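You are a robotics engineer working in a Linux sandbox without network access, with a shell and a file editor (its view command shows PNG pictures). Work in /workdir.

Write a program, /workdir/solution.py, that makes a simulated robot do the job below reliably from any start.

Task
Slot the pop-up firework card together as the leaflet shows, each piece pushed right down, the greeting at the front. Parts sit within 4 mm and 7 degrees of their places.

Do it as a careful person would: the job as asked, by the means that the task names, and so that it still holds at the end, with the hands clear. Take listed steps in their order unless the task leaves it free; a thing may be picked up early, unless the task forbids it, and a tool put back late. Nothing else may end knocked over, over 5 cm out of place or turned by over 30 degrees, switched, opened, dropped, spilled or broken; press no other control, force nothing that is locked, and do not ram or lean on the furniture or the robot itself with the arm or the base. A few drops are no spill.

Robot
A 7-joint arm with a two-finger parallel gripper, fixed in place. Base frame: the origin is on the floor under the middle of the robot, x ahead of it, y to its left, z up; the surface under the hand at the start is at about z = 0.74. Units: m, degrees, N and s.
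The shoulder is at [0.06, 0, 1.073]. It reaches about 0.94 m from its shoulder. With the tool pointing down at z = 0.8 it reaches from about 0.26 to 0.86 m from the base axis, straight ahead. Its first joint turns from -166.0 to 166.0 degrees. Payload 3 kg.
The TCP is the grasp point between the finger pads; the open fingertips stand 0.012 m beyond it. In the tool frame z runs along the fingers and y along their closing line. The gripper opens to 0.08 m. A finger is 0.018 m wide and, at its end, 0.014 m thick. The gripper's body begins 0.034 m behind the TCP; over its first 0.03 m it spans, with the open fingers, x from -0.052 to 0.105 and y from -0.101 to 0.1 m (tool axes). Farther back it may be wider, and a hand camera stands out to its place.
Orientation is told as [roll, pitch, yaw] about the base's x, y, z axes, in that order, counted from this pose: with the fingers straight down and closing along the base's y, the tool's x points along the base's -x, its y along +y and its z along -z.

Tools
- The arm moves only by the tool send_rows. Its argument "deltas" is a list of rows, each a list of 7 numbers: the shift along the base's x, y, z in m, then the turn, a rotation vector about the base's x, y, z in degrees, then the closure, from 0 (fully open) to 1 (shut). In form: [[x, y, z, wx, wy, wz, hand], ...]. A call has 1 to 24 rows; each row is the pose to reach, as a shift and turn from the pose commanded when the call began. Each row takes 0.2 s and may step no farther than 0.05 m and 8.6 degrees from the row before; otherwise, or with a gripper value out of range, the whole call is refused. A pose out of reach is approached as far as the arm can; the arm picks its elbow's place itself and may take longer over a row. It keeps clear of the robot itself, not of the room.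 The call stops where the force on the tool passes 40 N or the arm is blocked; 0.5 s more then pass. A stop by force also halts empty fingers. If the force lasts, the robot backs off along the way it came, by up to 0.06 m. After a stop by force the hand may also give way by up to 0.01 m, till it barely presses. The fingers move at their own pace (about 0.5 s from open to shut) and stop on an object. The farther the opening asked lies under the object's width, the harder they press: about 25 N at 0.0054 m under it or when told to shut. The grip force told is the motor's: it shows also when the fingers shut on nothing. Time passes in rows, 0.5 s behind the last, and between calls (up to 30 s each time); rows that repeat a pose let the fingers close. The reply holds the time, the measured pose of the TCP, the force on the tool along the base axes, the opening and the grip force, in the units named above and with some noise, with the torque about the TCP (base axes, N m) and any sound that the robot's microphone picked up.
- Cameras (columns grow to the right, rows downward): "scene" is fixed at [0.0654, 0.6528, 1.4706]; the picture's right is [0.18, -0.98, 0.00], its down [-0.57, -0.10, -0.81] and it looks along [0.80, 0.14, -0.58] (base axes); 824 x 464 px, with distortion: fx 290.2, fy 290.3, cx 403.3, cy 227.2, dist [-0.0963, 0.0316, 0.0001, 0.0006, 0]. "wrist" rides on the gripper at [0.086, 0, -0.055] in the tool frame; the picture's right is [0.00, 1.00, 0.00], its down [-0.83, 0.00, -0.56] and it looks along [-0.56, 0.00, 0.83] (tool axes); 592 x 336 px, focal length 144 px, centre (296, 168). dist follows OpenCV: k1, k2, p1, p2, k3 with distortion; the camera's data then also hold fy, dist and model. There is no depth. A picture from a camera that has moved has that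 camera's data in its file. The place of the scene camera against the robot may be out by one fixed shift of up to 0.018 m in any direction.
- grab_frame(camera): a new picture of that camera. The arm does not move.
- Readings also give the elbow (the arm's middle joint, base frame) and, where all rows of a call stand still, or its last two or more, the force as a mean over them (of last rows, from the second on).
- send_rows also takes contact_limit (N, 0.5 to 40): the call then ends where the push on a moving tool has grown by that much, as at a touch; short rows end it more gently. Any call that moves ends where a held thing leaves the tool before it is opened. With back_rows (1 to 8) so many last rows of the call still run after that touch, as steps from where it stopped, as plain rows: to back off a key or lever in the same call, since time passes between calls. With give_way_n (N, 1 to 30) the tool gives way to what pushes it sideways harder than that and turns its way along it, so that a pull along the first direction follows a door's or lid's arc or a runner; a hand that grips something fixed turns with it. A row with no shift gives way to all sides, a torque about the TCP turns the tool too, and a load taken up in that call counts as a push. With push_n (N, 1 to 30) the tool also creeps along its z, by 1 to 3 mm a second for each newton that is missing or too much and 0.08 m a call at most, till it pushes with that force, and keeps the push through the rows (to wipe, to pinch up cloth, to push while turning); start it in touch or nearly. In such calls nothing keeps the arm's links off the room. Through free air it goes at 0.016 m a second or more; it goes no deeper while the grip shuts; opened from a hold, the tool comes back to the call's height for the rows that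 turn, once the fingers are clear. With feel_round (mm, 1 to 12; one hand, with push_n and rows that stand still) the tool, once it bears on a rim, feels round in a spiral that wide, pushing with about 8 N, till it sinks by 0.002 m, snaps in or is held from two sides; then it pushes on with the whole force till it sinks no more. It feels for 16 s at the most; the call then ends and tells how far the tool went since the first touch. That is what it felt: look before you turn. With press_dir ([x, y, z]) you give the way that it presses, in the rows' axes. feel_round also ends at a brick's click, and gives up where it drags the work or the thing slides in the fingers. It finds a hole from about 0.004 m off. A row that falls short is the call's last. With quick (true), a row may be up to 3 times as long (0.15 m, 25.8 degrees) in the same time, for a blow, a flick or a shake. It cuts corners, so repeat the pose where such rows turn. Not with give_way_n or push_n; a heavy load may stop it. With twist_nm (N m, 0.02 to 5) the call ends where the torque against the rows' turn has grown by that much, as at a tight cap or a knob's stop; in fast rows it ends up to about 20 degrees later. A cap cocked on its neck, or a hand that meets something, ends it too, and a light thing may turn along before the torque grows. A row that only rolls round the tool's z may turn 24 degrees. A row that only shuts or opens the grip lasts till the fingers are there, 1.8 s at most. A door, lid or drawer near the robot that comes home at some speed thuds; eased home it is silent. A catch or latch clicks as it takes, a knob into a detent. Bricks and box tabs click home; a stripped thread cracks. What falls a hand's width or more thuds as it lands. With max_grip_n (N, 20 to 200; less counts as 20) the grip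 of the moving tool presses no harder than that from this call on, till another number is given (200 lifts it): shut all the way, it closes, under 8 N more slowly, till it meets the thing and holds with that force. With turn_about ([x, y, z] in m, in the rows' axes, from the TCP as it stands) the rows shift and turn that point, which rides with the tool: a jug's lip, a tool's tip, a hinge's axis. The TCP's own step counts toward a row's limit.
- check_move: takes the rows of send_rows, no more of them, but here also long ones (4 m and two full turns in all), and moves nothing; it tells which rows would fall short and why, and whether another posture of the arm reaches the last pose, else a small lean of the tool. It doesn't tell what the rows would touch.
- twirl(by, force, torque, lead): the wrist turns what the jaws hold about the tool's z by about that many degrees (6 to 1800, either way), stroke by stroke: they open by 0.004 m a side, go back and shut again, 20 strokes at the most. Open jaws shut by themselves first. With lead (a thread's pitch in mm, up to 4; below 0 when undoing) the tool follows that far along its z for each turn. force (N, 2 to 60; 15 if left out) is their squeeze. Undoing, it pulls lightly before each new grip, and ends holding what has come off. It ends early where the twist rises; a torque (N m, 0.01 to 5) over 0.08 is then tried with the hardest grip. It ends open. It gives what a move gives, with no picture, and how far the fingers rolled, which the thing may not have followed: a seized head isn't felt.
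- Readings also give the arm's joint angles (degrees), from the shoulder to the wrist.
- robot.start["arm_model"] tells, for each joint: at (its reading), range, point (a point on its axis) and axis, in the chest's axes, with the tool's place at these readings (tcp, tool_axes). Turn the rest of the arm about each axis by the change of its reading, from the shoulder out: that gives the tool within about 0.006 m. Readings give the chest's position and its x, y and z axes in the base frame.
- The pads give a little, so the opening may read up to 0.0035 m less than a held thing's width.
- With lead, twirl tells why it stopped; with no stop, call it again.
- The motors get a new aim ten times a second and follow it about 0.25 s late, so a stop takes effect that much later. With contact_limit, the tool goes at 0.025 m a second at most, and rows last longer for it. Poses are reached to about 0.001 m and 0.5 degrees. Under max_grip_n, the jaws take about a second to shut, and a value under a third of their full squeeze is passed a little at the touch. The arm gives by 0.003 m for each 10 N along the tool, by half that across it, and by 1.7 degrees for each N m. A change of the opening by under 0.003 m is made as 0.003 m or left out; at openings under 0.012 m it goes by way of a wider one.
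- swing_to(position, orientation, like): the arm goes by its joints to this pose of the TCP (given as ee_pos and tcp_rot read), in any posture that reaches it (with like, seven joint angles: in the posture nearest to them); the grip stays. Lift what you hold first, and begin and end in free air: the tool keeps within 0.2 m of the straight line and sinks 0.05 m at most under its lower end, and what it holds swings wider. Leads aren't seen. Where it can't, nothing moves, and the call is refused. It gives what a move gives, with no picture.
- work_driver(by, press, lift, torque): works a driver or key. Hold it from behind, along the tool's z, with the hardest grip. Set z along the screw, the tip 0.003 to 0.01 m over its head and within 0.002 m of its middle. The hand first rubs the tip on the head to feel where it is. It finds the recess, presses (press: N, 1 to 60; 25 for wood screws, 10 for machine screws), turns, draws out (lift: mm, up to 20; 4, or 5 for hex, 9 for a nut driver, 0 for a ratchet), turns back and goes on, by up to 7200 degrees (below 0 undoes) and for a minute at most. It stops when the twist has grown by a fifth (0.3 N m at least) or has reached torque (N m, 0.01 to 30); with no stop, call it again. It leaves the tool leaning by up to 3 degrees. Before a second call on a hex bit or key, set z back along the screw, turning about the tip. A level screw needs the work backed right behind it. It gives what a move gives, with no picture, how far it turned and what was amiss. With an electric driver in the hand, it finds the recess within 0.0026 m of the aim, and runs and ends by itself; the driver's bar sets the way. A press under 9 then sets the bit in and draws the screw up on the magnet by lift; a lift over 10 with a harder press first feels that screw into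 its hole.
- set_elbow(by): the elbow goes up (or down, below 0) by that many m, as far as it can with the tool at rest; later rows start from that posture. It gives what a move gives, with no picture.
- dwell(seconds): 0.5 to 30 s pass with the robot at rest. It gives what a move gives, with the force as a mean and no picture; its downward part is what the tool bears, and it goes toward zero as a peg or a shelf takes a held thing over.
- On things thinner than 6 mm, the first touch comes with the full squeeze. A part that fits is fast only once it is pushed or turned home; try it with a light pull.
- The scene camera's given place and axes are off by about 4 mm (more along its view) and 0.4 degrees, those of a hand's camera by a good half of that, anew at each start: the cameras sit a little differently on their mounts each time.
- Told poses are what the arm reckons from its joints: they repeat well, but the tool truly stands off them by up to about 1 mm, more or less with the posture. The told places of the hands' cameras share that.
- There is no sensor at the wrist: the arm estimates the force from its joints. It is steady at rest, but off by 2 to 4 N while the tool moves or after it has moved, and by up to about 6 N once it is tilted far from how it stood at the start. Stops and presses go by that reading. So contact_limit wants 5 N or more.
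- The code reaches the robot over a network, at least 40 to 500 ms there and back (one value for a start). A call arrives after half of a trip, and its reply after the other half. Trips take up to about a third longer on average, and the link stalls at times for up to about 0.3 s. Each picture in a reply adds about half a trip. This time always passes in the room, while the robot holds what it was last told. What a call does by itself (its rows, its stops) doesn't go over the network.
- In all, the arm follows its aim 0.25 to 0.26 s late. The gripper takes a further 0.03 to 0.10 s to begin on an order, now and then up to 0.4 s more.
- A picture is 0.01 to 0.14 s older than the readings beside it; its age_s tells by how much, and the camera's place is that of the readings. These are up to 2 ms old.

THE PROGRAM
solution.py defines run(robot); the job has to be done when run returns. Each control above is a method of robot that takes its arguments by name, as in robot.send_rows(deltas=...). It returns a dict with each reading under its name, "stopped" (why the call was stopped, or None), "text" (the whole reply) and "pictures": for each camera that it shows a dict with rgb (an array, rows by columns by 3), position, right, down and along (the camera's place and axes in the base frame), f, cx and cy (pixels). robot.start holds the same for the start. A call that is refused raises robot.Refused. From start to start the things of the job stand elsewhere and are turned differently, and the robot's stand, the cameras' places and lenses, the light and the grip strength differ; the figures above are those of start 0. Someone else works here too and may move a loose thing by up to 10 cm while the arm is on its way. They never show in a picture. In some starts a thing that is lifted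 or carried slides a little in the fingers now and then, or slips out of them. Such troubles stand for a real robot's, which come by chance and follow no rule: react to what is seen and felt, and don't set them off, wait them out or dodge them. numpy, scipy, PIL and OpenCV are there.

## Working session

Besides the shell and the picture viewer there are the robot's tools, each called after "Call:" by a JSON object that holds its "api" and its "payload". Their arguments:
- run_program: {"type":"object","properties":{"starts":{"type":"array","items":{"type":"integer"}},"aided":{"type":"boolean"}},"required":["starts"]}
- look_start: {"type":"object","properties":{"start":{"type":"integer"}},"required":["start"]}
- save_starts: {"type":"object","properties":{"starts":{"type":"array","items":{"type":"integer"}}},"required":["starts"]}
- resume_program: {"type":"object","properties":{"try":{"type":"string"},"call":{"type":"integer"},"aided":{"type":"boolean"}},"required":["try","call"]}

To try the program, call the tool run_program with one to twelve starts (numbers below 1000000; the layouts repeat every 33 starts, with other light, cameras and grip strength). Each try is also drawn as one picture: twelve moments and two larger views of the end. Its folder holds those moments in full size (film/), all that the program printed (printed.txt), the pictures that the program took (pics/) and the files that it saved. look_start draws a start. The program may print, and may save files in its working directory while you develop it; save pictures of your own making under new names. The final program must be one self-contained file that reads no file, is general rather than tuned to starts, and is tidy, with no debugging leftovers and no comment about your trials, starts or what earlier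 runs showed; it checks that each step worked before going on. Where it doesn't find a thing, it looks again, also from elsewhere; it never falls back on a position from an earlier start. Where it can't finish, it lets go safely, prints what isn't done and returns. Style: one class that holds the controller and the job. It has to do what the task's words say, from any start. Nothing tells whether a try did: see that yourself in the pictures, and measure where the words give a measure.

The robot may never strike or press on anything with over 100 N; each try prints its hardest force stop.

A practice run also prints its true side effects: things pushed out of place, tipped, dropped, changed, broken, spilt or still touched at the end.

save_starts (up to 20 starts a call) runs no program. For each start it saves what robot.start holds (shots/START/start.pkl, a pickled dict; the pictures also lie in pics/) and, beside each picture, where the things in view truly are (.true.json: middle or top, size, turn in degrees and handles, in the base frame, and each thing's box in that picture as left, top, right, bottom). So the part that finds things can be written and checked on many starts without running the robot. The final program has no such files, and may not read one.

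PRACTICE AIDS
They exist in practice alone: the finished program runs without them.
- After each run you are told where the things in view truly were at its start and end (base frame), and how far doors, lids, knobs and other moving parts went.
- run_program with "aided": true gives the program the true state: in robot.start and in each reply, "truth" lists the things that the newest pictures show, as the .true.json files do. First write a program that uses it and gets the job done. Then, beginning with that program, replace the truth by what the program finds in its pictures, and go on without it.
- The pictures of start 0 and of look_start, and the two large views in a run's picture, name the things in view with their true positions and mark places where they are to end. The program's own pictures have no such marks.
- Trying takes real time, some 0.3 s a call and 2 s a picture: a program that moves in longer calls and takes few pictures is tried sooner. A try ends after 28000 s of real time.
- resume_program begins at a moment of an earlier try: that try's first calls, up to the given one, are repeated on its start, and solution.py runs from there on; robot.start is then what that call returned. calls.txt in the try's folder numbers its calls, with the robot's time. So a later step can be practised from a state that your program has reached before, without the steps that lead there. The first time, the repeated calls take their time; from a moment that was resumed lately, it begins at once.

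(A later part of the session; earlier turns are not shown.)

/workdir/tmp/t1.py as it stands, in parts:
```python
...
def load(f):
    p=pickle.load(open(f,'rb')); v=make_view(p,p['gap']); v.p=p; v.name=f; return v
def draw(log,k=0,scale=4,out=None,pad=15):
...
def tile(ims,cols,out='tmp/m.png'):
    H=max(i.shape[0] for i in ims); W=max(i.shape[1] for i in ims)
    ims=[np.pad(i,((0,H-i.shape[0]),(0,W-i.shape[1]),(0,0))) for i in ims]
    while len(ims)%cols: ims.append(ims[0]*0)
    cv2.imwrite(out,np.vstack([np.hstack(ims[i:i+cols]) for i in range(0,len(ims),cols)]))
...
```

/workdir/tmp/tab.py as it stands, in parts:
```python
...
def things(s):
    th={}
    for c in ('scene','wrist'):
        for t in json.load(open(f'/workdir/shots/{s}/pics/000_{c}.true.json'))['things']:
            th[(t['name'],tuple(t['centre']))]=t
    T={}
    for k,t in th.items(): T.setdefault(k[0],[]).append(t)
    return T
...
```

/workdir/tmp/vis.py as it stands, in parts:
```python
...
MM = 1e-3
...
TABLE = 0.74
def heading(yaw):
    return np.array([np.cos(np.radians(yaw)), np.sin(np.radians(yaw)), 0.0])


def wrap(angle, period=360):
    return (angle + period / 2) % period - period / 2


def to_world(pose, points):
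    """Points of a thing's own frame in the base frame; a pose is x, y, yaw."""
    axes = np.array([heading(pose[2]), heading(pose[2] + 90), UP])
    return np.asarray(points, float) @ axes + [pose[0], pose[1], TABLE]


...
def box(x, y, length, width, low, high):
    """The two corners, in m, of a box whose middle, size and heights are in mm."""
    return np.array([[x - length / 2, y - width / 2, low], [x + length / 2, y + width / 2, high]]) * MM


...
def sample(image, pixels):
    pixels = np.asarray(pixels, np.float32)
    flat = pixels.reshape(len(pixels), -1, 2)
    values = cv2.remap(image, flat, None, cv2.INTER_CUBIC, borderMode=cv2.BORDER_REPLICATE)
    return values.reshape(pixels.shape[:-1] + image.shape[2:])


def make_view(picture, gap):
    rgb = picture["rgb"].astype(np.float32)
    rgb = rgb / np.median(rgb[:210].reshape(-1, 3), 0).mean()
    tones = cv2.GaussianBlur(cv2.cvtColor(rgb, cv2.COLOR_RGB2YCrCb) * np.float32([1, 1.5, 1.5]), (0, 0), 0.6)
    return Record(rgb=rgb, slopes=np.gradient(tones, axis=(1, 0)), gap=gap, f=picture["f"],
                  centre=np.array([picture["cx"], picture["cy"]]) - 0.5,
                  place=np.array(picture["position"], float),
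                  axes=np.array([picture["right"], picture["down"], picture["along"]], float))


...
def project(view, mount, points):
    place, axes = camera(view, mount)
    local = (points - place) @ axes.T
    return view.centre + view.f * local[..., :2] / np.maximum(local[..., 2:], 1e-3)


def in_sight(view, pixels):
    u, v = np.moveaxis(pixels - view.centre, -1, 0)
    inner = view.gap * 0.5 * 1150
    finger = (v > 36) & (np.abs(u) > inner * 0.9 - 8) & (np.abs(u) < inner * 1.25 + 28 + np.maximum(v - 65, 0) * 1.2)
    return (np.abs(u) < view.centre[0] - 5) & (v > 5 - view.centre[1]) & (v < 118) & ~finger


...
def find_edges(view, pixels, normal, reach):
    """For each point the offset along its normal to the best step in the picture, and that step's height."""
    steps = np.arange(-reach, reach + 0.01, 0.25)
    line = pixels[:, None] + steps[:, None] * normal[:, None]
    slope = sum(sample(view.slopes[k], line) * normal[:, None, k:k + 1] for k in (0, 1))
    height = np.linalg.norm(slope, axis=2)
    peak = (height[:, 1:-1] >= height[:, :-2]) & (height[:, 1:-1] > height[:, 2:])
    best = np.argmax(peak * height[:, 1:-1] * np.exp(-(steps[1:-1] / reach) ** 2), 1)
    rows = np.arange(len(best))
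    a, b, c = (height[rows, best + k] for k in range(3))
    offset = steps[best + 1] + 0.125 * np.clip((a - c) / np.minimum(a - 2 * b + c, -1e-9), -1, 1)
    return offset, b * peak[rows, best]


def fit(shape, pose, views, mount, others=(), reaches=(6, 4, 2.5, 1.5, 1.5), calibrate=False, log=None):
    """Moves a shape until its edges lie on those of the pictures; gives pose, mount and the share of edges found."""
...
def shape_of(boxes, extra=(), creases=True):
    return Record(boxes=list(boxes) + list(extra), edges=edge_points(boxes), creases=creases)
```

```bash
cd /workdir; cat > tmp/t2.py <<'E'
from t1 import *
np.set_printoptions(suppress=True,linewidth=200,precision=4)
BASE=shape_of([box(0,0,133,125,0,50)],creases=False)
vs=[load(f'runs/005_start6/{n}.pkl') for n in 'b6 b7a b7b b9a b9 c0 c1 s7'.split()]
log={}
pose,m,sh=fit(BASE,[0.558,0.28,146],vs,np.zeros(6),calibrate=True,log=log)
print(pose,m*[1e3,1e3,1e3,1,1,1],sh,log['x'][3],np.median(np.abs(log['miss'])))
tile([draw(log,k,4) for k in range(6)],3)
for v in vs:
    l={}; p,_,sh=fit(BASE,pose,[v],m,log=l,reaches=(2.5,1.5,1.5)); print(v.name,(p-pose)*[1e3,1e3,1],round(sh,2),l['x'][3].round(2))
np.save('tmp/mount6.npy',m)
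E
python3 tmp/t2.py
```

```text
[  0.5573   0.2804 145.9339] [-0.2676  0.047   3.2665 -0.1551 -0.0999 -0.0974] 0.9829424307036247 -0.3860277256526981 0.10432498683117497
runs/005_start6/b6.pkl [-0.0536  0.0122  0.0124] 0.99 -0.31
runs/005_start6/b7a.pkl [0.02   0.128  0.2116] 0.96 -0.34
runs/005_start6/b7b.pkl [-0.1179 -0.0213  0.0908] 0.99 -0.32
runs/005_start6/b9a.pkl [0.297  0.0561 0.0966] 1.0 -0.41
runs/005_start6/b9.pkl [-0.4303 -0.6367  0.0026] 1.0 0.0
runs/005_start6/c0.pkl [-0.1227  0.1521 -0.0307] 0.99 -0.37
runs/005_start6/c1.pkl [ 0.302  -0.1824 -0.0766] 0.98 -0.36
runs/005_start6/s7.pkl [ 0.225  -0.042  -0.0111] 0.98 -0.29
```

View /workdir/tmp/m.png

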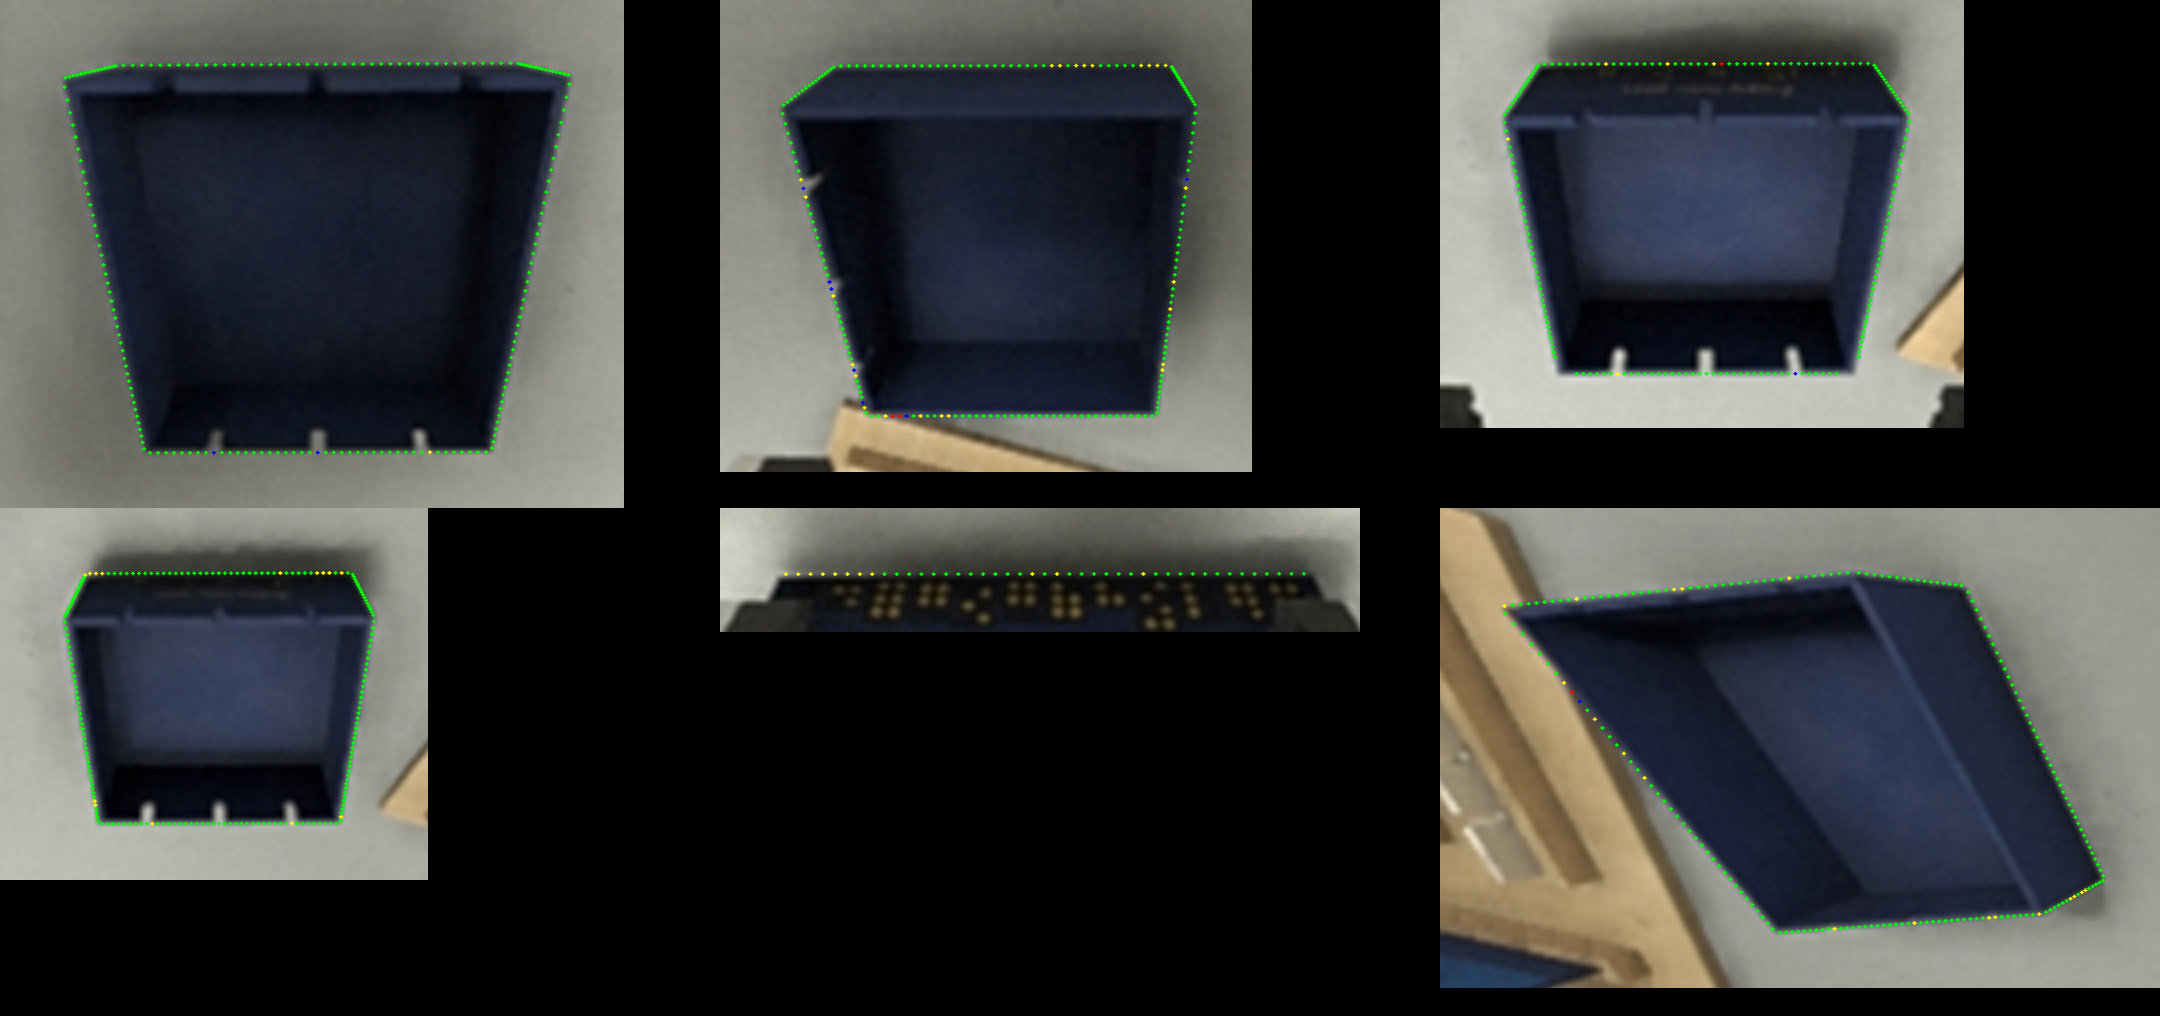

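```bash
cd /workdir; cat > tmp/t3.py <<'E'
from t1 import *
import vis
np.set_printoptions(suppress=True,linewidth=200,precision=4)
BASE=shape_of([box(0,0,133,125,0,50)],creases=False)
for g in (1,1.5,2.2):
  for sig in (0.3,0.6):
    vs=[load(f'runs/005_start6/{n}.pkl') for n in 'b6 b7a b7b b9a c0 c1 s7'.split()]
    for v in vs:
        tones=cv2.GaussianBlur(cv2.cvtColor(v.rgb**g/g, cv2.COLOR_RGB2YCrCb) * np.float32([1, 1.5, 1.5]), (0, 0), sig)
        v.slopes=np.gradient(tones, axis=(1, 0))
    log={}
    pose,m,sh=fit(BASE,[0.558,0.28,146],vs,np.zeros(6),calibrate=True,log=log)
    print(g,sig,pose,m*[1e3,1e3,1e3,1,1,1],round(sh,3),log['x'][3].round(2),np.median(np.abs(log['miss'])).round(3))
    o=[]
    for v in vs:
        l={}; p,_,sh=fit(BASE,pose,[v],m,log=l,reaches=(2.5,1.5,1.5)); o.append(np.r_[(p-pose)*[1e3,1e3,1],l['x'][3]])
    print('    ',np.std(o,0))
E
python3 tmp/t3.py; python3 - <<'E'
import pickle,cv2,numpy as np
p=pickle.load(open('/workdir/runs/005_start6/b7b.pkl','rb'))
print({k:v for k,v in p.items() if k not in('rgb','truth')})
print(p['rgb'][160,250:270,1], p['rgb'][160,330:350,1]); print(p['rgb'][192:208,305,1])
E
```

```text
1 0.3 [  0.5573   0.2804 145.9396] [-0.2359  0.0547  3.2995 -0.1503 -0.1026 -0.1015] 0.978 -0.37 0.111
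     [0.1727 0.0975 0.0961 0.0419]
1 0.6 [  0.5573   0.2804 145.9372] [-0.2535  0.1324  3.265  -0.1419 -0.1012 -0.0979] 0.982 -0.38 0.102
     [0.1811 0.0999 0.0928 0.0392]
1.5 0.3 [  0.5573   0.2804 145.9437] [-0.241   0.1017  3.3859 -0.1169 -0.1046 -0.1007] 0.976 -0.24 0.093
     [0.1532 0.0927 0.0679 0.0334]
1.5 0.6 [  0.5573   0.2804 145.9437] [-0.2527  0.1409  3.3656 -0.1132 -0.1034 -0.0987] 0.98 -0.25 0.089
     [0.1524 0.0914 0.0603 0.0314]
2.2 0.3 [  0.5572   0.2804 145.9513] [-0.2508  0.1618  3.4653 -0.085  -0.1045 -0.0994] 0.955 -0.09 0.085
     [0.1386 0.0873 0.0543 0.0302]
2.2 0.6 [  0.5572   0.2804 145.9477] [-0.2539  0.169   3.4523 -0.0856 -0.1044 -0.0983] 0.943 -0.11 0.081
     [0.1377 0.0874 0.0506 0.0295]
{'position': array([0.6373, 0.3994, 0.9664]), 'right': array([ 0.827 , -0.5622,  0.0021]), 'down': array([-0.4664, -0.6841,  0.5607]), 'along': array([-0.3137, -0.4647, -0.828 ]), 'f': 143.9, 'cx': 296.0, 'cy': 168.0, 'age_s': 0.027, 'ee': [0.5892, 0.3278, 0.9107], 'rot': [0.2, 0.1, -124.1], 'gap': 0.08}
[57 38 19 14 14 15 14 15 13 12 17 27 30 28 29 35 37 40 43 44] [ 44  41  28  23  25  27  27  26  27  29  30  37  56  87 120 125 125 123
 122 122]
[  5   5   6   6   7   7   8   8   9  12  11  10  10  13  46 103]
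```

```bash
cd /workdir; python3 - <<'E'
s=open('tmp/vis.py').read()
s=s.replace('''    tones = cv2.GaussianBlur(cv2.cvtColor(rgb, cv2.COLOR_RGB2YCrCb) * np.float32([1, 1.5, 1.5]), (0, 0), 0.6)
    return Record(rgb=rgb, slopes=''','''    tones = cv2.GaussianBlur(cv2.cvtColor(rgb ** 2.2 / 2.2, cv2.COLOR_RGB2YCrCb), (0, 0), 0.6)
    return Record(rgb=rgb, light=cv2.GaussianBlur(rgb.mean(2), (0, 0), 2) + 0.1, slopes=''')
s=s.replace('''    return offset, b * peak[rows, best]''','''    return offset, b * peak[rows, best] / sample(view.light, pixels)''')
open('tmp/vis.py','w').write(s)
E
python3 tmp/t2.py | head -1; cat > tmp/t4.py <<'E'
from t1 import *
np.set_printoptions(suppress=True,linewidth=200,precision=4)
m=np.load('tmp/mount6.npy')
def board(d,pieces=True):
    b=[box(0,0,d['L'],d['W'],0,d['t'])]+[box(x,y,d['bl'],d['bw'],d['t'],d['bh']) for x in(-66,0,66) for y in(-75,0,75)]
    return shape_of(b)
def rack(d):
    b=[box(0,0,d['L'],d['W'],0,d['t'])]+[box(x,d['ry'],d['bw'],d['rl'],d['t'],d['bh']) for x in(-60,0,60)]+[box(0,d['ky'],d['kl'],d['bw'],d['t'],d['bh'])]
    return shape_of(b)
def refine(mk,d,pose,vs):
    for it in range(2):
      for k in d:
        cs=[]; ds=np.array([-1,-.5,0,.5,1])*(1.5 if it==0 else 0.8)
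        for e in ds:
            l={}; sh=mk({**d,k:d[k]+e}); c=[]
            for v in vs:
                p,_,s=fit(sh,pose[v.name],[v],m,log=l,reaches=(2,)); h=np.concatenate([x[5] for x in l['matches']])
                c.append(np.mean(np.exp(-(l['miss']/0.5)**2)*h**2/(h**2+.03**2)))
            cs.append(np.mean(c))
        d[k]=round(d[k]+ds[np.argmax(cs)],2)
      print(d,max(cs))
    return d
if __name__=='__main__':
    d=dict(L=210,W=220,t=9,bl=35,bw=16,bh=23)
    vs=[load(f'runs/007_start6/q{i}h.pkl') for i in (2,5,7)]+[load('runs/008_start6/v1.pkl'),load('runs/008_start6/v2.pkl')]
    pose={v.name:fit(board(d),[0.3625,0.505,-38],[v],m)[0] for v in vs}; print(pose)
    d=refine(board,d,pose,vs); ims=[]
    for v in vs[:3]:
        l={}; print(fit(board(d),pose[v.name],[v],m,log=l)[::2],l['x'][3]); ims.append(draw(l,0,2))
    d=dict(L=190,W=250,t=9,ry=-40,rl=150,bw=16,bh=23,ky=82.5,kl=134)
    vs=[load(f) for f in ['runs/007_start6/q9h.pkl','runs/008_start6/v1.pkl','runs/008_start6/v2.pkl','runs/006_start6/p1a.pkl']]
    pose={}
    for v in vs:
        t=[t for t in v.p['truth'] if t['name']=='strut board'][0]; pose[v.name]=fit(rack(d),[*t['centre'][:2],t['yaw']],[v],m)[0]
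    print(pose)
    d=refine(rack,d,pose,vs)
    for v in vs[:4]:
        if 'v1' in v.name: continue
        l={}; print(fit(rack(d),pose[v.name],[v],m,log=l)[::2],l['x'][3]); ims.append(draw(l,0,2))
    tile(ims,3)
E
time python3 tmp/t4.py
```

```text
[  0.5573   0.2804 145.9529] [-0.2479  0.1536  3.4004 -0.096  -0.1049 -0.0998] 0.9800995024875622 -0.10010567075606364 0.08464277386157434
{'runs/007_start6/q2h.pkl': array([  0.3617,   0.5051, -38.21  ]), 'runs/007_start6/q5h.pkl': array([  0.3613,   0.5046, -37.9981]), 'runs/007_start6/q7h.pkl': array([  0.3614,   0.5062, -38.1825]), 'runs/008_start6/v1.pkl': array([  0.3625,   0.5071, -38.0214]), 'runs/008_start6/v2.pkl': array([  0.3623,   0.5073, -38.014 ])}
{'L': np.float64(210.0), 'W': np.float64(219.25), 't': np.float64(8.25), 'bl': np.float64(33.5), 'bw': np.float64(16.0), 'bh': np.float64(23.0)} 0.6439079747927029
{'L': np.float64(209.6), 'W': np.float64(219.25), 't': np.float64(8.65), 'bl': np.float64(33.9), 'bw': np.float64(16.0), 'bh': np.float64(23.0)} 0.6608787130806267
(array([  0.3619,   0.5047, -38.2419]), 0.7568807339449541) 0.03172629692707821
(array([  0.3613,   0.5045, -38.0101]), 0.8327974276527331) -0.046413129370320404
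(array([  0.3617,   0.5059, -38.1957]), 0.7631578947368421) 0.0044295163267524095
{'runs/007_start6/q9h.pkl': array([  0.6972,   0.1004, -57.3754]), 'runs/008_start6/v1.pkl': array([  0.6993,   0.1017, -57.0956]), 'runs/008_start6/v2.pkl': array([  0.6994,   0.1018, -57.0132]), 'runs/006_start6/p1a.pkl': array([  0.7461,   0.1326, -56.7127])}
{'L': np.float64(189.25), 'W': np.float64(249.25), 't': np.float64(9.0), 'ry': np.float64(-38.5), 'rl': np.float64(150.0), 'bw': np.float64(16.0), 'bh': np.float64(23.0), 'ky': np.float64(81.0), 'kl': np.float64(132.5)} 0.6232176023660173
{'L': np.float64(189.25), 'W': np.float64(249.25), 't': np.float64(8.6), 'ry': np.float64(-38.5), 'rl': np.float64(150.0), 'bw': np.float64(16.0), 'bh': np.float64(23.0), 'ky': np.float64(80.2), 'kl': np.float64(132.1)} 0.6467032342666814
(array([  0.6972,   0.1002, -57.3747]), 0.8367052023121387) -0.0001452080156900662
(array([  0.6992,   0.1017, -57.0753]), 0.890282131661442) -0.1979612259274824
(array([  0.7458,   0.1324, -56.7178]), 0.8072562358276644) 0.1647434781029407
real	0m5.647s
user	0m5.766s
sys	0m0.063s
```

View /workdir/tmp/m.png

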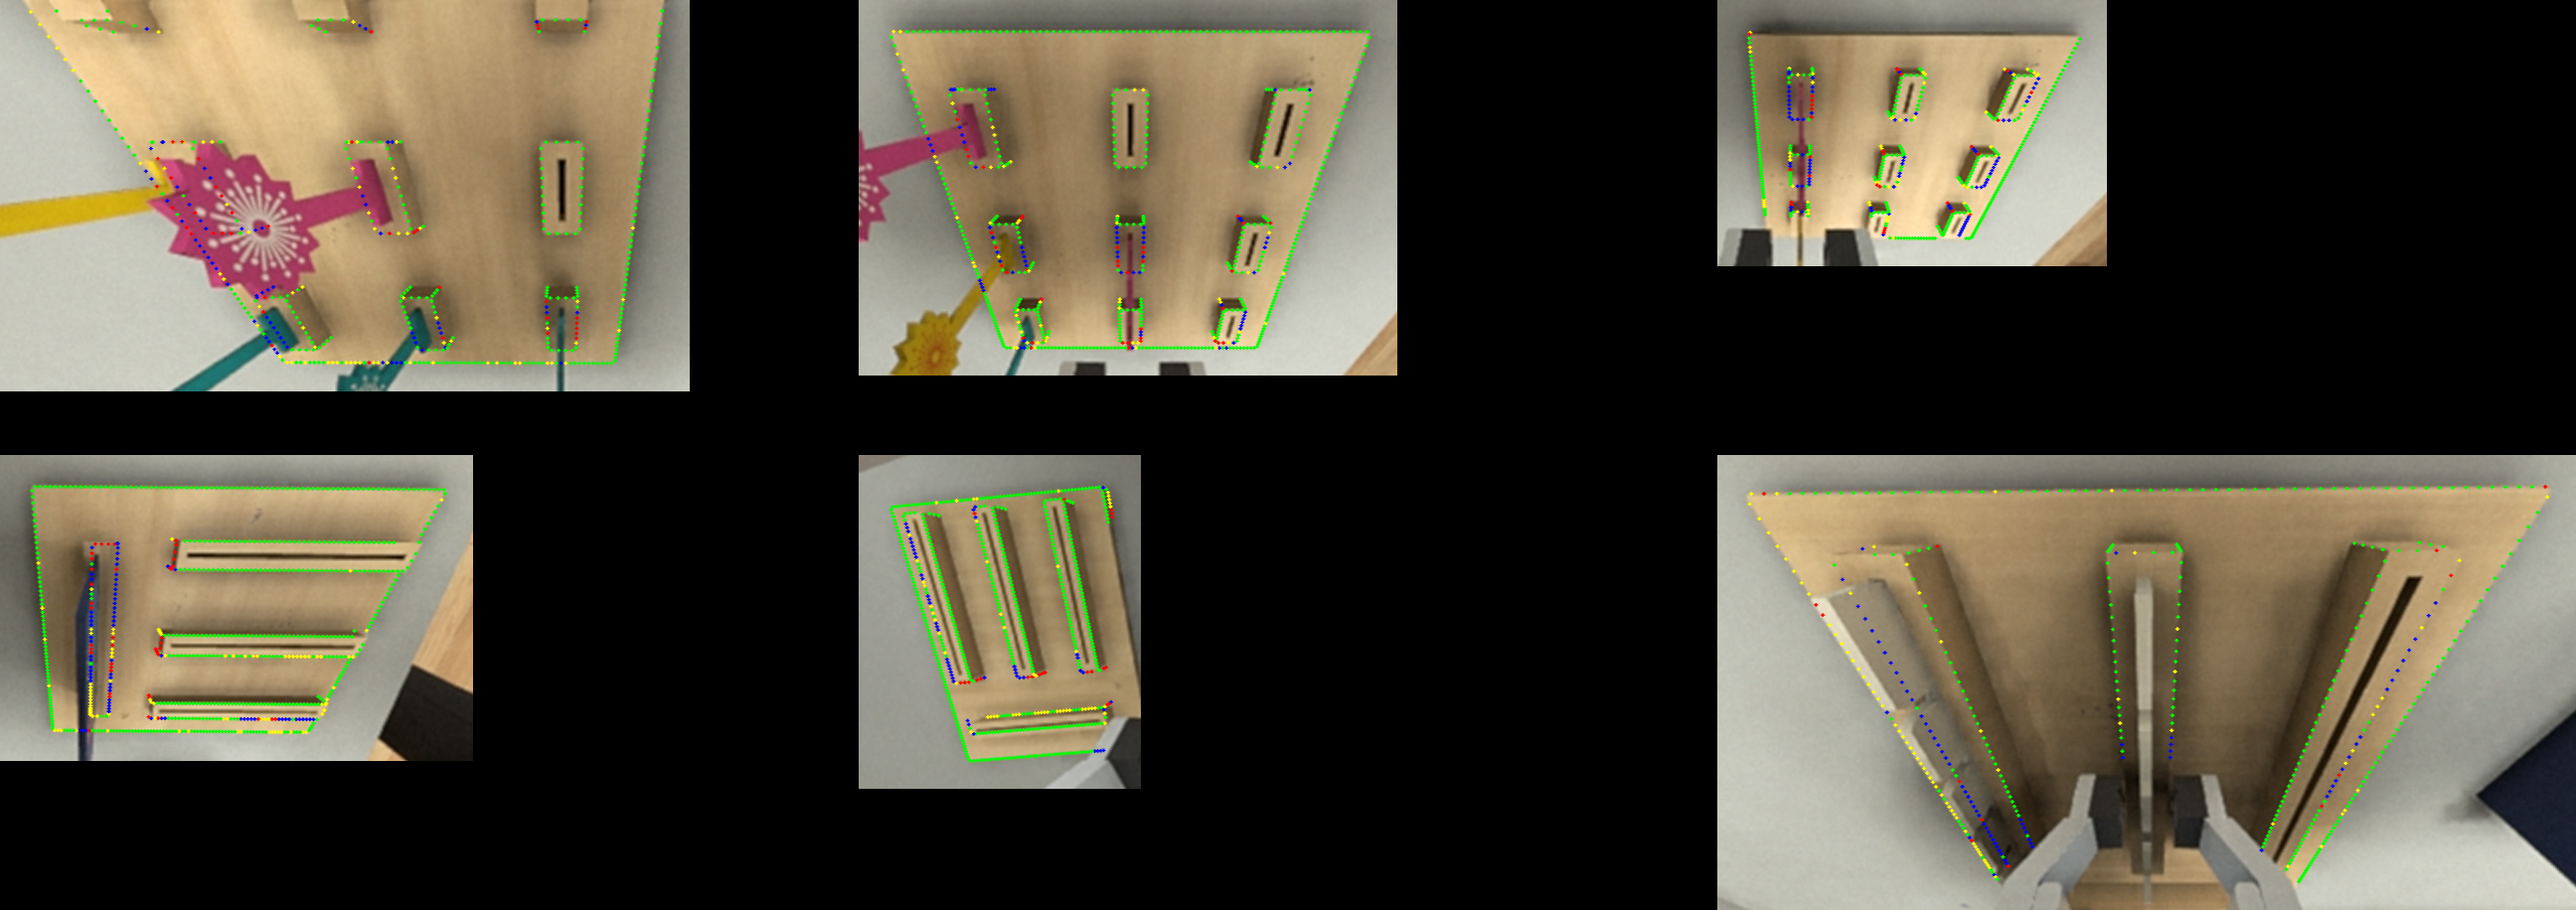

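```bash
cd /workdir; cat > tmp/t5.py <<'E'
from t4 import *
def top(v,pose,z,xr,yr,res=0.2):
    X,Y=np.meshgrid(np.arange(*xr,res),np.arange(yr[1],yr[0],-res))
    P=to_world(pose,np.stack([X,Y,0*X+z],-1)*MM)
    im=np.clip(sample(v.rgb,project(v,m,P))[:,:,::-1]*150,0,255).astype('u1').copy()
    for t in range(int(np.ceil(xr[0]/5))*5,int(xr[1]),5):
        x=int((t-xr[0])/res); cv2.line(im,(x,0),(x,10 if t%10 else 20),(0,0,255),1)
        if t%20==0: cv2.putText(im,str(t),(x-12,36),0,0.5,(0,0,255),1)
    for t in range(int(np.ceil(yr[0]/5))*5,int(yr[1]),5):
        y=int((yr[1]-t)/res); cv2.line(im,(0,y),(10 if t%10 else 20,y),(0,0,255),1)
        if t%10==0: cv2.putText(im,str(t),(22,y+5),0,0.5,(0,0,255),1)
    return im
if __name__=='__main__':
  a=top(load('runs/007_start6/q9h.pkl'),[0.6972,0.1002,-57.3747],23,(-10,105),(-130,110),0.25)
  b=top(load('runs/007_start6/q5h.pkl'),[0.3613,0.5045,-38.01],23,(-30,110),(-120,40),0.2)
  c=top(load('runs/008_start6/v1.pkl'),[0.6992,0.1017,-57.075],23,(-90,90),(-130,110),0.25)
  tile([a,b,c],3)
E
python3 tmp/t5.py; python3 tmp/tab.py | cut -c1-200 | head -8
```

```text
 0 bd plane 0.541 side 0.625 dist 0.827 tilt2 strutmax 0.804 base 0.614 tall 0.705 rel 0.1222 -0.0003 base-rack -0.238 0.058
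 1 bd plane 0.810 side 0.049 dist 0.812 tilt2 strutmax 0.695 base 0.571 tall 0.746 rel 0.1228 0.0011 base-rack -0.210 -0.140
 2 bd plane 0.633 side 0.438 dist 0.770 tilt2 strutmax 0.713 base 0.619 tall 0.732 rel 0.1226 0.0008 base-rack -0.250 0.080
 3 bd plane 0.776 side -0.096 dist 0.782 tilt2 strutmax 0.674 base 0.651 tall 0.748 rel 0.1220 0.0005 base-rack -0.233 -0.093
 4 bd plane 0.729 side 0.429 dist 0.846 tilt2 strutmax 0.779 base 0.656 tall 0.764 rel 0.1231 0.0001 base-rack -0.281 0.033
 5 bd plane 0.895 side 0.172 dist 0.911 tilt2 strutmax 0.806 base 0.733 tall 0.758 rel 0.1228 -0.0000 base-rack -0.247 -0.043
 6 bd plane 0.730 side 0.262 dist 0.776 tilt2 strutmax 0.689 base 0.592 tall 0.675 rel 0.1220 -0.0006 base-rack -0.236 -0.017
 7 bd plane 0.636 side 0.491 dist 0.804 tilt2 strutmax 0.754 base 0.682 tall 0.731 rel 0.1232 0.0002 base-rack -0.210 0.108
```

View /workdir/tmp/m.png

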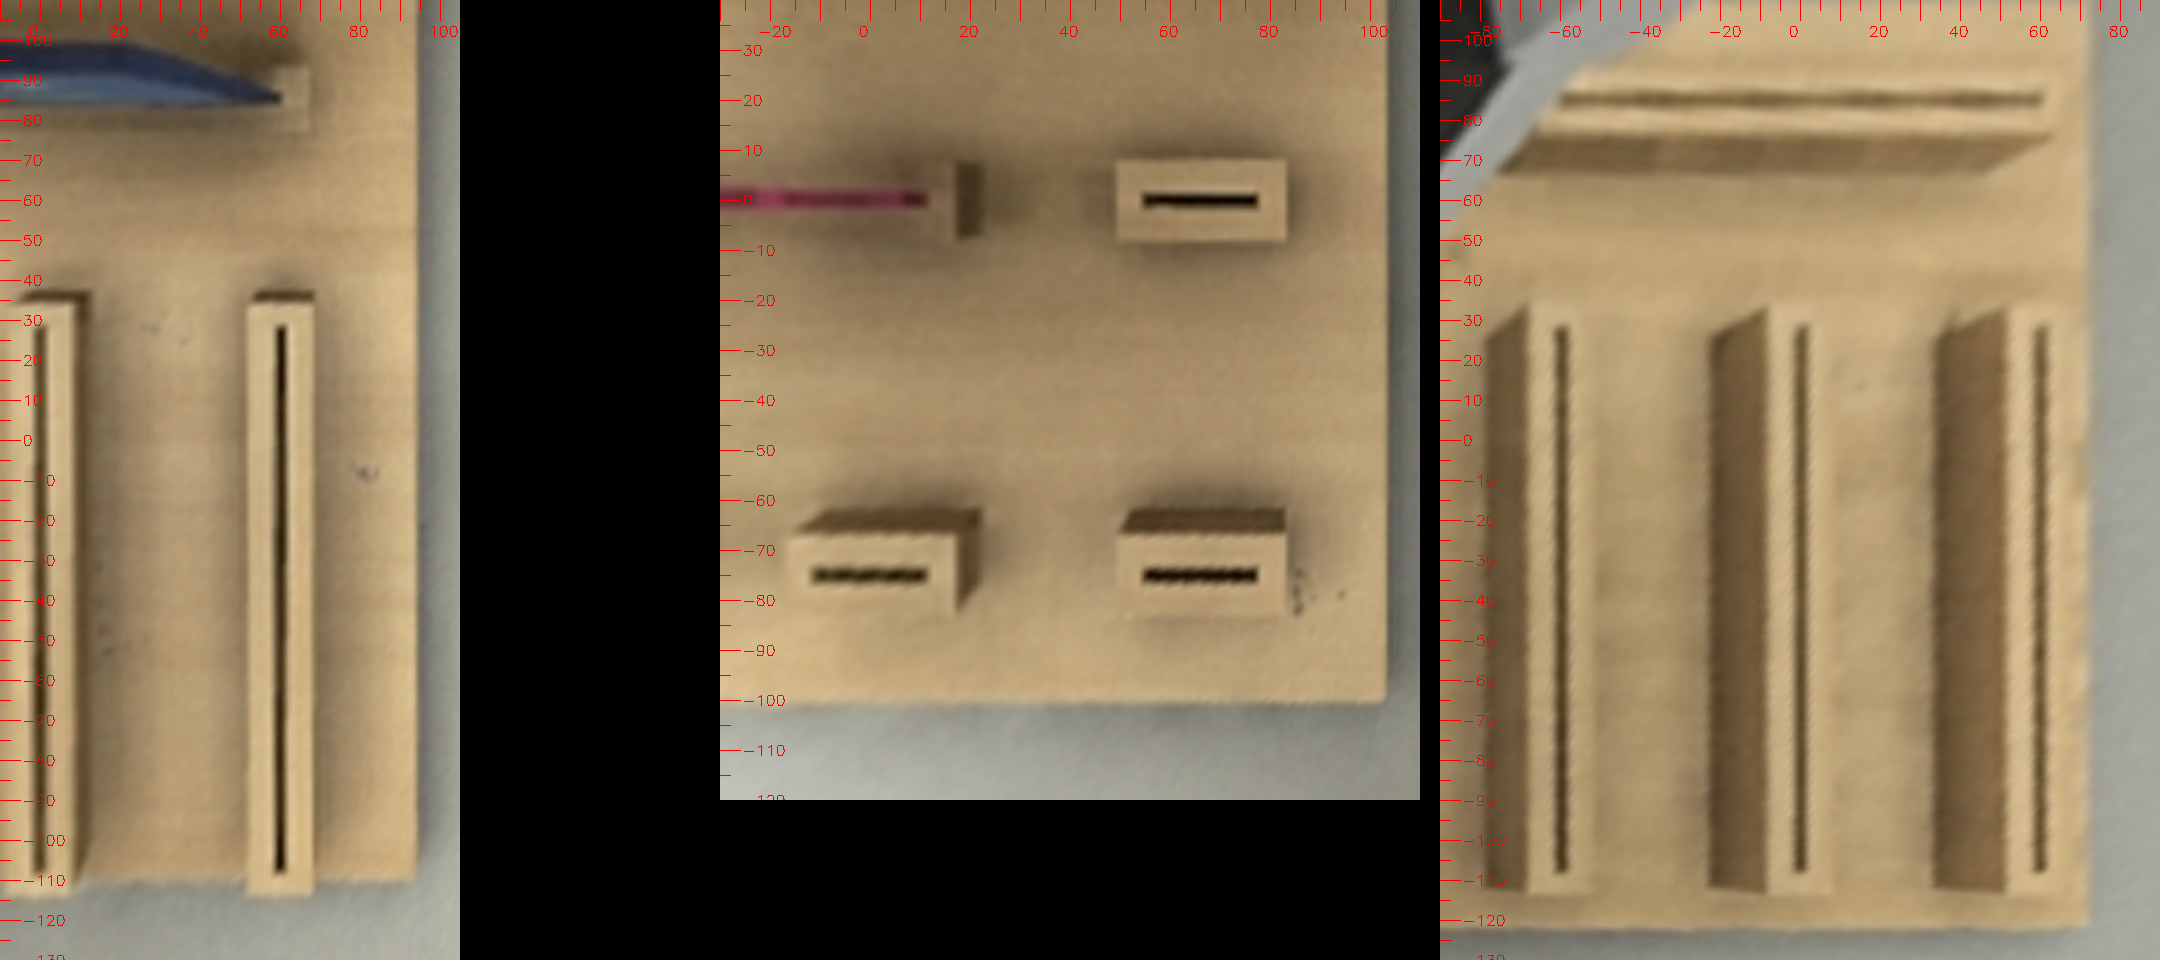

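```bash
cd /workdir; python3 - <<'E'
s=open('tmp/vis.py').read()
s=s.replace('''    rgb = rgb / np.median(rgb[:210].reshape(-1, 3), 0).mean()
''','''    room = rgb[:210].reshape(-1, 3)
    room = room[room.sum(1) > 0.6 * np.median(room.sum(1))]
    warmth = (room[:, 0] - room[:, 2]) / room.sum(1)
    rgb = rgb / np.median(room[warmth <= np.percentile(warmth, 40)], 0)
''')
s+='''

def wood(rgb):
    warmth = (rgb[..., 0] - rgb[..., 2]) / (rgb.sum(-1) + 0.3)
    return np.clip((warmth - 0.05) / 0.03, -1, 1)


def navy(rgb):
    return np.minimum(np.clip((0.5 - rgb[..., :2].mean(-1)) / 0.15, -1, 1),
                      np.clip((rgb[..., 2] - rgb[..., 0] + 0.03) / 0.05, -1, 1))


def search(views, mount, material, size, height, centre, radius, count=4, cell=4 * MM):
    """The likeliest poses of a rectangle of this material that lies free on the table."""
    ticks = np.arange(-radius - 0.2, radius + 0.2, cell)
    x, y = np.meshgrid(ticks + centre[0], ticks + centre[1])
    total, seen = np.zeros(x.shape), np.zeros(x.shape)
    for view in views:
        pixels = project(view, mount, np.dstack([x, y, np.full(x.shape, TABLE + height)]))
        shown = in_sight(view, pixels)
        total += shown * material(sample(view.rgb, pixels))
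        seen += shown
    plan = np.float32(total / np.maximum(seen, 1))
    dx, dy = np.meshgrid(*[np.arange(-48, 49) * cell] * 2)
    yaws, scores = np.arange(0, 180, 5), []
    for yaw in yaws:
        c, s = heading(yaw)[:2]
        beyond = np.maximum(np.abs(dx * c + dy * s) - size[0] / 2, np.abs(dy * c - dx * s) - size[1] / 2)
        inside, rim, ring = beyond < 0, (beyond < 0) & (beyond > -0.016), (beyond > 0) & (beyond < 0.02)
        kernel = 0.25 * inside / inside.sum() + 0.25 * rim / rim.sum() - 0.5 * ring / ring.sum()
        scores.append(cv2.filter2D(plan, -1, np.float32(kernel)))
    best, turn = np.max(scores, 0), np.argmax(scores, 0)
    best[np.hypot(x - centre[0], y - centre[1]) > radius] = -1
    poses = []
    for _ in range(count):
        i = np.unravel_index(np.argmax(best), best.shape)
        if best[i] > 0.3:
            poses.append((x[i], y[i], yaws[turn[i]], best[i]))
        best[np.hypot(x - x[i], y - y[i]) < 0.08] = -1
    return poses


BASE = shape_of([box(0, 0, 133, 125, 0, 50)], creases=False)
BOARD = shape_of([box(0, 0, 210, 220, 0, 9)] + [box(x, y, 34, 16, 9, 23) for x in (-66, 0, 66) for y in (-75, 0, 75)])
RACK = shape_of([box(0, 0, 190, 250, 0, 9), box(0, 85, 133, 16, 9, 23)] + [box(x, -40, 16, 148.5, 9, 23) for x in (-60, 0, 60)])
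'''
open('tmp/vis.py','w').write(s)
E
cat > tmp/t6.py <<'E'
from t1 import *
from tab import things
import time
np.set_printoptions(suppress=True,linewidth=200,precision=3)
m=np.zeros(6)
for s in range(36):
    st=pickle.load(open(f'shots/{s}/start.pkl','rb')); v=make_view(st['pictures']['wrist'],0.08); T=things(s)
    b=T['pop-up card base'][0]; k=T['night sky backdrop'][0]; md=T['medium firework cut-out']
    tr=dict(base=np.r_[b['centre'][:2],b['yaw']],board=np.r_[np.mean([t['centre'][:2] for t in md],0),md[0]['yaw']],rack=np.r_[(np.array(k['centre'])-heading(k['yaw']+90)*0.0825)[:2],k['yaw']])
    o=f'{s:2d} '; t0=time.time()
    for n,sh,mat,size,h in [('base',BASE,navy,(.133,.125),.025),('board',BOARD,wood,(.21,.22),.009),('rack',RACK,wood,(.19,.25),.009)]:
        c=search([v],m,mat,size,h,(0.6,0.2),0.5); res=[]
        for p in c:
            for d in (0,90,180,270)[:4 if n=='rack' else 2]:
                q,_,share=fit(sh,[p[0],p[1],p[2]+d],[v],m); res.append((share,p[3],q))
        res.sort(key=lambda r:-r[0]-r[1]*.5)
        if not res: o+=n+' none | '; continue
        q=res[0][2]; o+=f"{n} {np.linalg.norm(q[:2]-tr[n][:2])*1e3:4.0f} {wrap(q[2]-tr[n][2],360 if n=='rack' else 180):4.0f} "+' '.join('%.2f/%.2f'%r[:2] for r in res[:2])+' | '
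    print(o,round(time.time()-t0,1))
E
python3 tmp/t6.py
```

```text
 0 base   34   -0 0.71/0.69 0.59/0.69 | board    1   -0 0.72/0.82 0.55/0.56 | rack   11   -0 0.66/0.57 0.54/0.57 |  1.2
 1 base    2   -0 0.99/0.53 0.52/0.33 | board    6    0 0.65/0.75 0.35/0.75 | rack   19   -1 0.52/0.36 0.48/0.36 |  1.2
 2 base    4    0 1.00/0.63 0.56/0.63 | board    4    0 0.84/0.76 0.55/0.65 | rack   12   -0 0.70/0.68 0.53/0.68 |  1.3
 3 base    3    0 1.00/0.53 0.57/0.53 | board    3   -0 0.82/0.74 0.47/0.74 | rack   24   -1 0.82/0.33 0.64/0.33 |  1.3
 4 base    1    0 1.00/0.62 0.52/0.62 | board    2   -0 0.78/0.77 0.44/0.77 | rack   12    0 0.72/0.62 0.56/0.62 |  1.3
 5 base    3    0 1.00/0.55 0.73/0.55 | board    3   -0 0.68/0.70 0.48/0.70 | rack   15   -0 0.69/0.63 0.59/0.63 |  1.2
 6 base   28   -0 0.62/0.71 0.44/0.71 | board    3   -0 0.76/0.72 0.48/0.44 | rack    2    0 0.69/0.44 0.45/0.44 |  1.1
 7 base    1    1 0.98/0.69 0.46/0.69 | board    1   -0 0.77/0.81 0.64/0.40 | rack   15   -0 0.86/0.37 0.56/0.37 |  1.2
 8 base    2    0 1.00/0.56 0.51/0.56 | board   63   -1 0.28/0.40 0.15/0.40 | rack  456  -91 0.20/0.31 0.18/0.31 |  0.8
 9 base    5    0 1.00/0.63 0.50/0.55 | board    8   -0 0.83/0.71 0.52/0.54 | rack   13   -2 0.59/0.74 0.43/0.74 |  1.3
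10 base    2    0 1.00/0.50 0.73/0.50 | board   13    0 0.74/0.55 0.67/0.55 | rack   11    1 0.62/0.54 0.58/0.54 |  1.3
11 base    3    1 1.00/0.49 0.68/0.31 | board    4   -0 0.80/0.80 0.47/0.80 | rack   32    1 0.60/0.32 0.36/0.54 |  1.1
12 base   29    0 0.47/0.73 0.46/0.73 | board    8   -0 0.59/0.77 0.23/0.77 | rack  648   79 0.37/0.31 0.26/0.53 |  1.3
13 base   49   -9 0.36/0.44 0.32/0.44 | board    2    0 0.70/0.60 0.49/0.60 | rack  503 -174 0.49/0.49 0.46/0.49 |  1.3
14 base    5    0 0.99/0.61 0.95/0.61 | board    4    0 0.71/0.72 0.42/0.72 | rack    4    0 0.89/0.57 0.59/0.57 |  1.3
15 base    2   -0 0.93/0.49 0.82/0.49 | board   16  -89 0.51/0.55 0.48/0.55 | rack  481 -178 0.42/0.47 0.36/0.47 |  1.2
16 base    3   -0 0.85/0.54 0.62/0.33 | board  504   89 0.69/0.33 0.48/0.57 | rack  498  180 0.49/0.49 0.53/0.32 |  1.2
17 base   18   -0 0.69/0.65 0.62/0.65 | board    3   -1 0.80/0.77 0.43/0.77 | rack  523  -11 0.43/0.53 0.43/0.53 |  1.2
18 base    4    1 0.98/0.70 0.78/0.70 | board    4   -0 0.81/0.84 0.51/0.84 | rack   18    1 0.69/0.48 0.66/0.48 |  1.3
19 base    5    0 1.00/0.69 0.47/0.39 | board    9   -0 0.43/0.79 0.37/0.79 | rack   20    0 0.66/0.63 0.64/0.32 |  1.3
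20 base  415  -22 0.57/0.32 0.53/0.32 | board    2    0 0.76/0.73 0.35/0.73 | rack  526  -69 0.35/0.53 0.35/0.48 |  1.3
21 base    1   -0 0.99/0.69 0.50/0.69 | board  537   11 0.55/0.68 0.36/0.68 | rack   14   -1 0.63/0.73 0.51/0.73 |  1.2
22 base    1   -0 0.98/0.59 0.75/0.59 | board    4    0 0.83/0.79 0.42/0.79 | rack  546 -179 0.39/0.50 0.39/0.50 |  1.1
23 base   21   -0 0.52/0.67 0.40/0.67 | board    2   -0 0.87/0.44 0.56/0.44 | rack    8   -0 0.57/0.70 0.49/0.70 |  1.2
24 base  384  -10 0.88/0.35 0.87/0.35 | board   15   -1 0.49/0.57 0.59/0.34 | rack   42   -1 0.74/0.34 0.61/0.34 |  1.2
25 base   30   -0 0.64/0.73 0.46/0.73 | board    5    0 0.80/0.51 0.44/0.51 | rack    6    1 0.74/0.69 0.55/0.69 |  1.2
26 base    6    0 0.93/0.59 0.78/0.59 | board    9   -0 0.49/0.63 0.47/0.63 | rack  469  -91 0.31/0.51 0.30/0.51 |  1.3
27 base  527  -36 0.70/0.31 0.47/0.62 | board    3   -0 0.82/0.69 0.43/0.69 | rack    7    1 0.69/0.58 0.45/0.62 |  1.3
28 base    5    0 0.95/0.55 0.69/0.55 | board   13   -1 0.64/0.46 0.55/0.46 | rack  497  177 0.54/0.43 0.45/0.43 |  1.1
29 base   25    1 0.54/0.67 0.49/0.44 | board    1   -1 0.75/0.68 0.32/0.68 | rack  521 -148 0.51/0.54 0.39/0.54 |  1.2
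30 base  390   61 0.62/0.52 0.65/0.43 | board    3    0 0.84/0.49 0.45/0.45 | rack   13    0 0.75/0.48 0.68/0.48 |  1.2
31 base  362   18 0.69/0.47 0.61/0.56 | board  519   -0 0.43/0.70 0.41/0.70 | rack    8    0 0.59/0.76 0.41/0.76 |  1.2
32 base    2    0 1.00/0.56 0.53/0.56 | board    3    0 0.82/0.79 0.36/0.79 | rack  518   97 0.39/0.51 0.33/0.51 |  1.1
33 base  371   64 0.55/0.41 0.50/0.41 | board    6    0 0.76/0.74 0.44/0.74 | rack  522 -105 0.37/0.51 0.36/0.51 |  1.2
34 base    4  -90 0.57/0.72 0.54/0.72 | board    4    0 0.86/0.52 0.50/0.57 | rack   10   -0 0.67/0.71 0.48/0.71 |  1.2
35 base    7  -90 0.49/0.56 0.42/0.56 | board    7    0 0.68/0.64 0.53/0.64 | rack    7   -0 0.77/0.68 0.54/0.68 |  1.1
```

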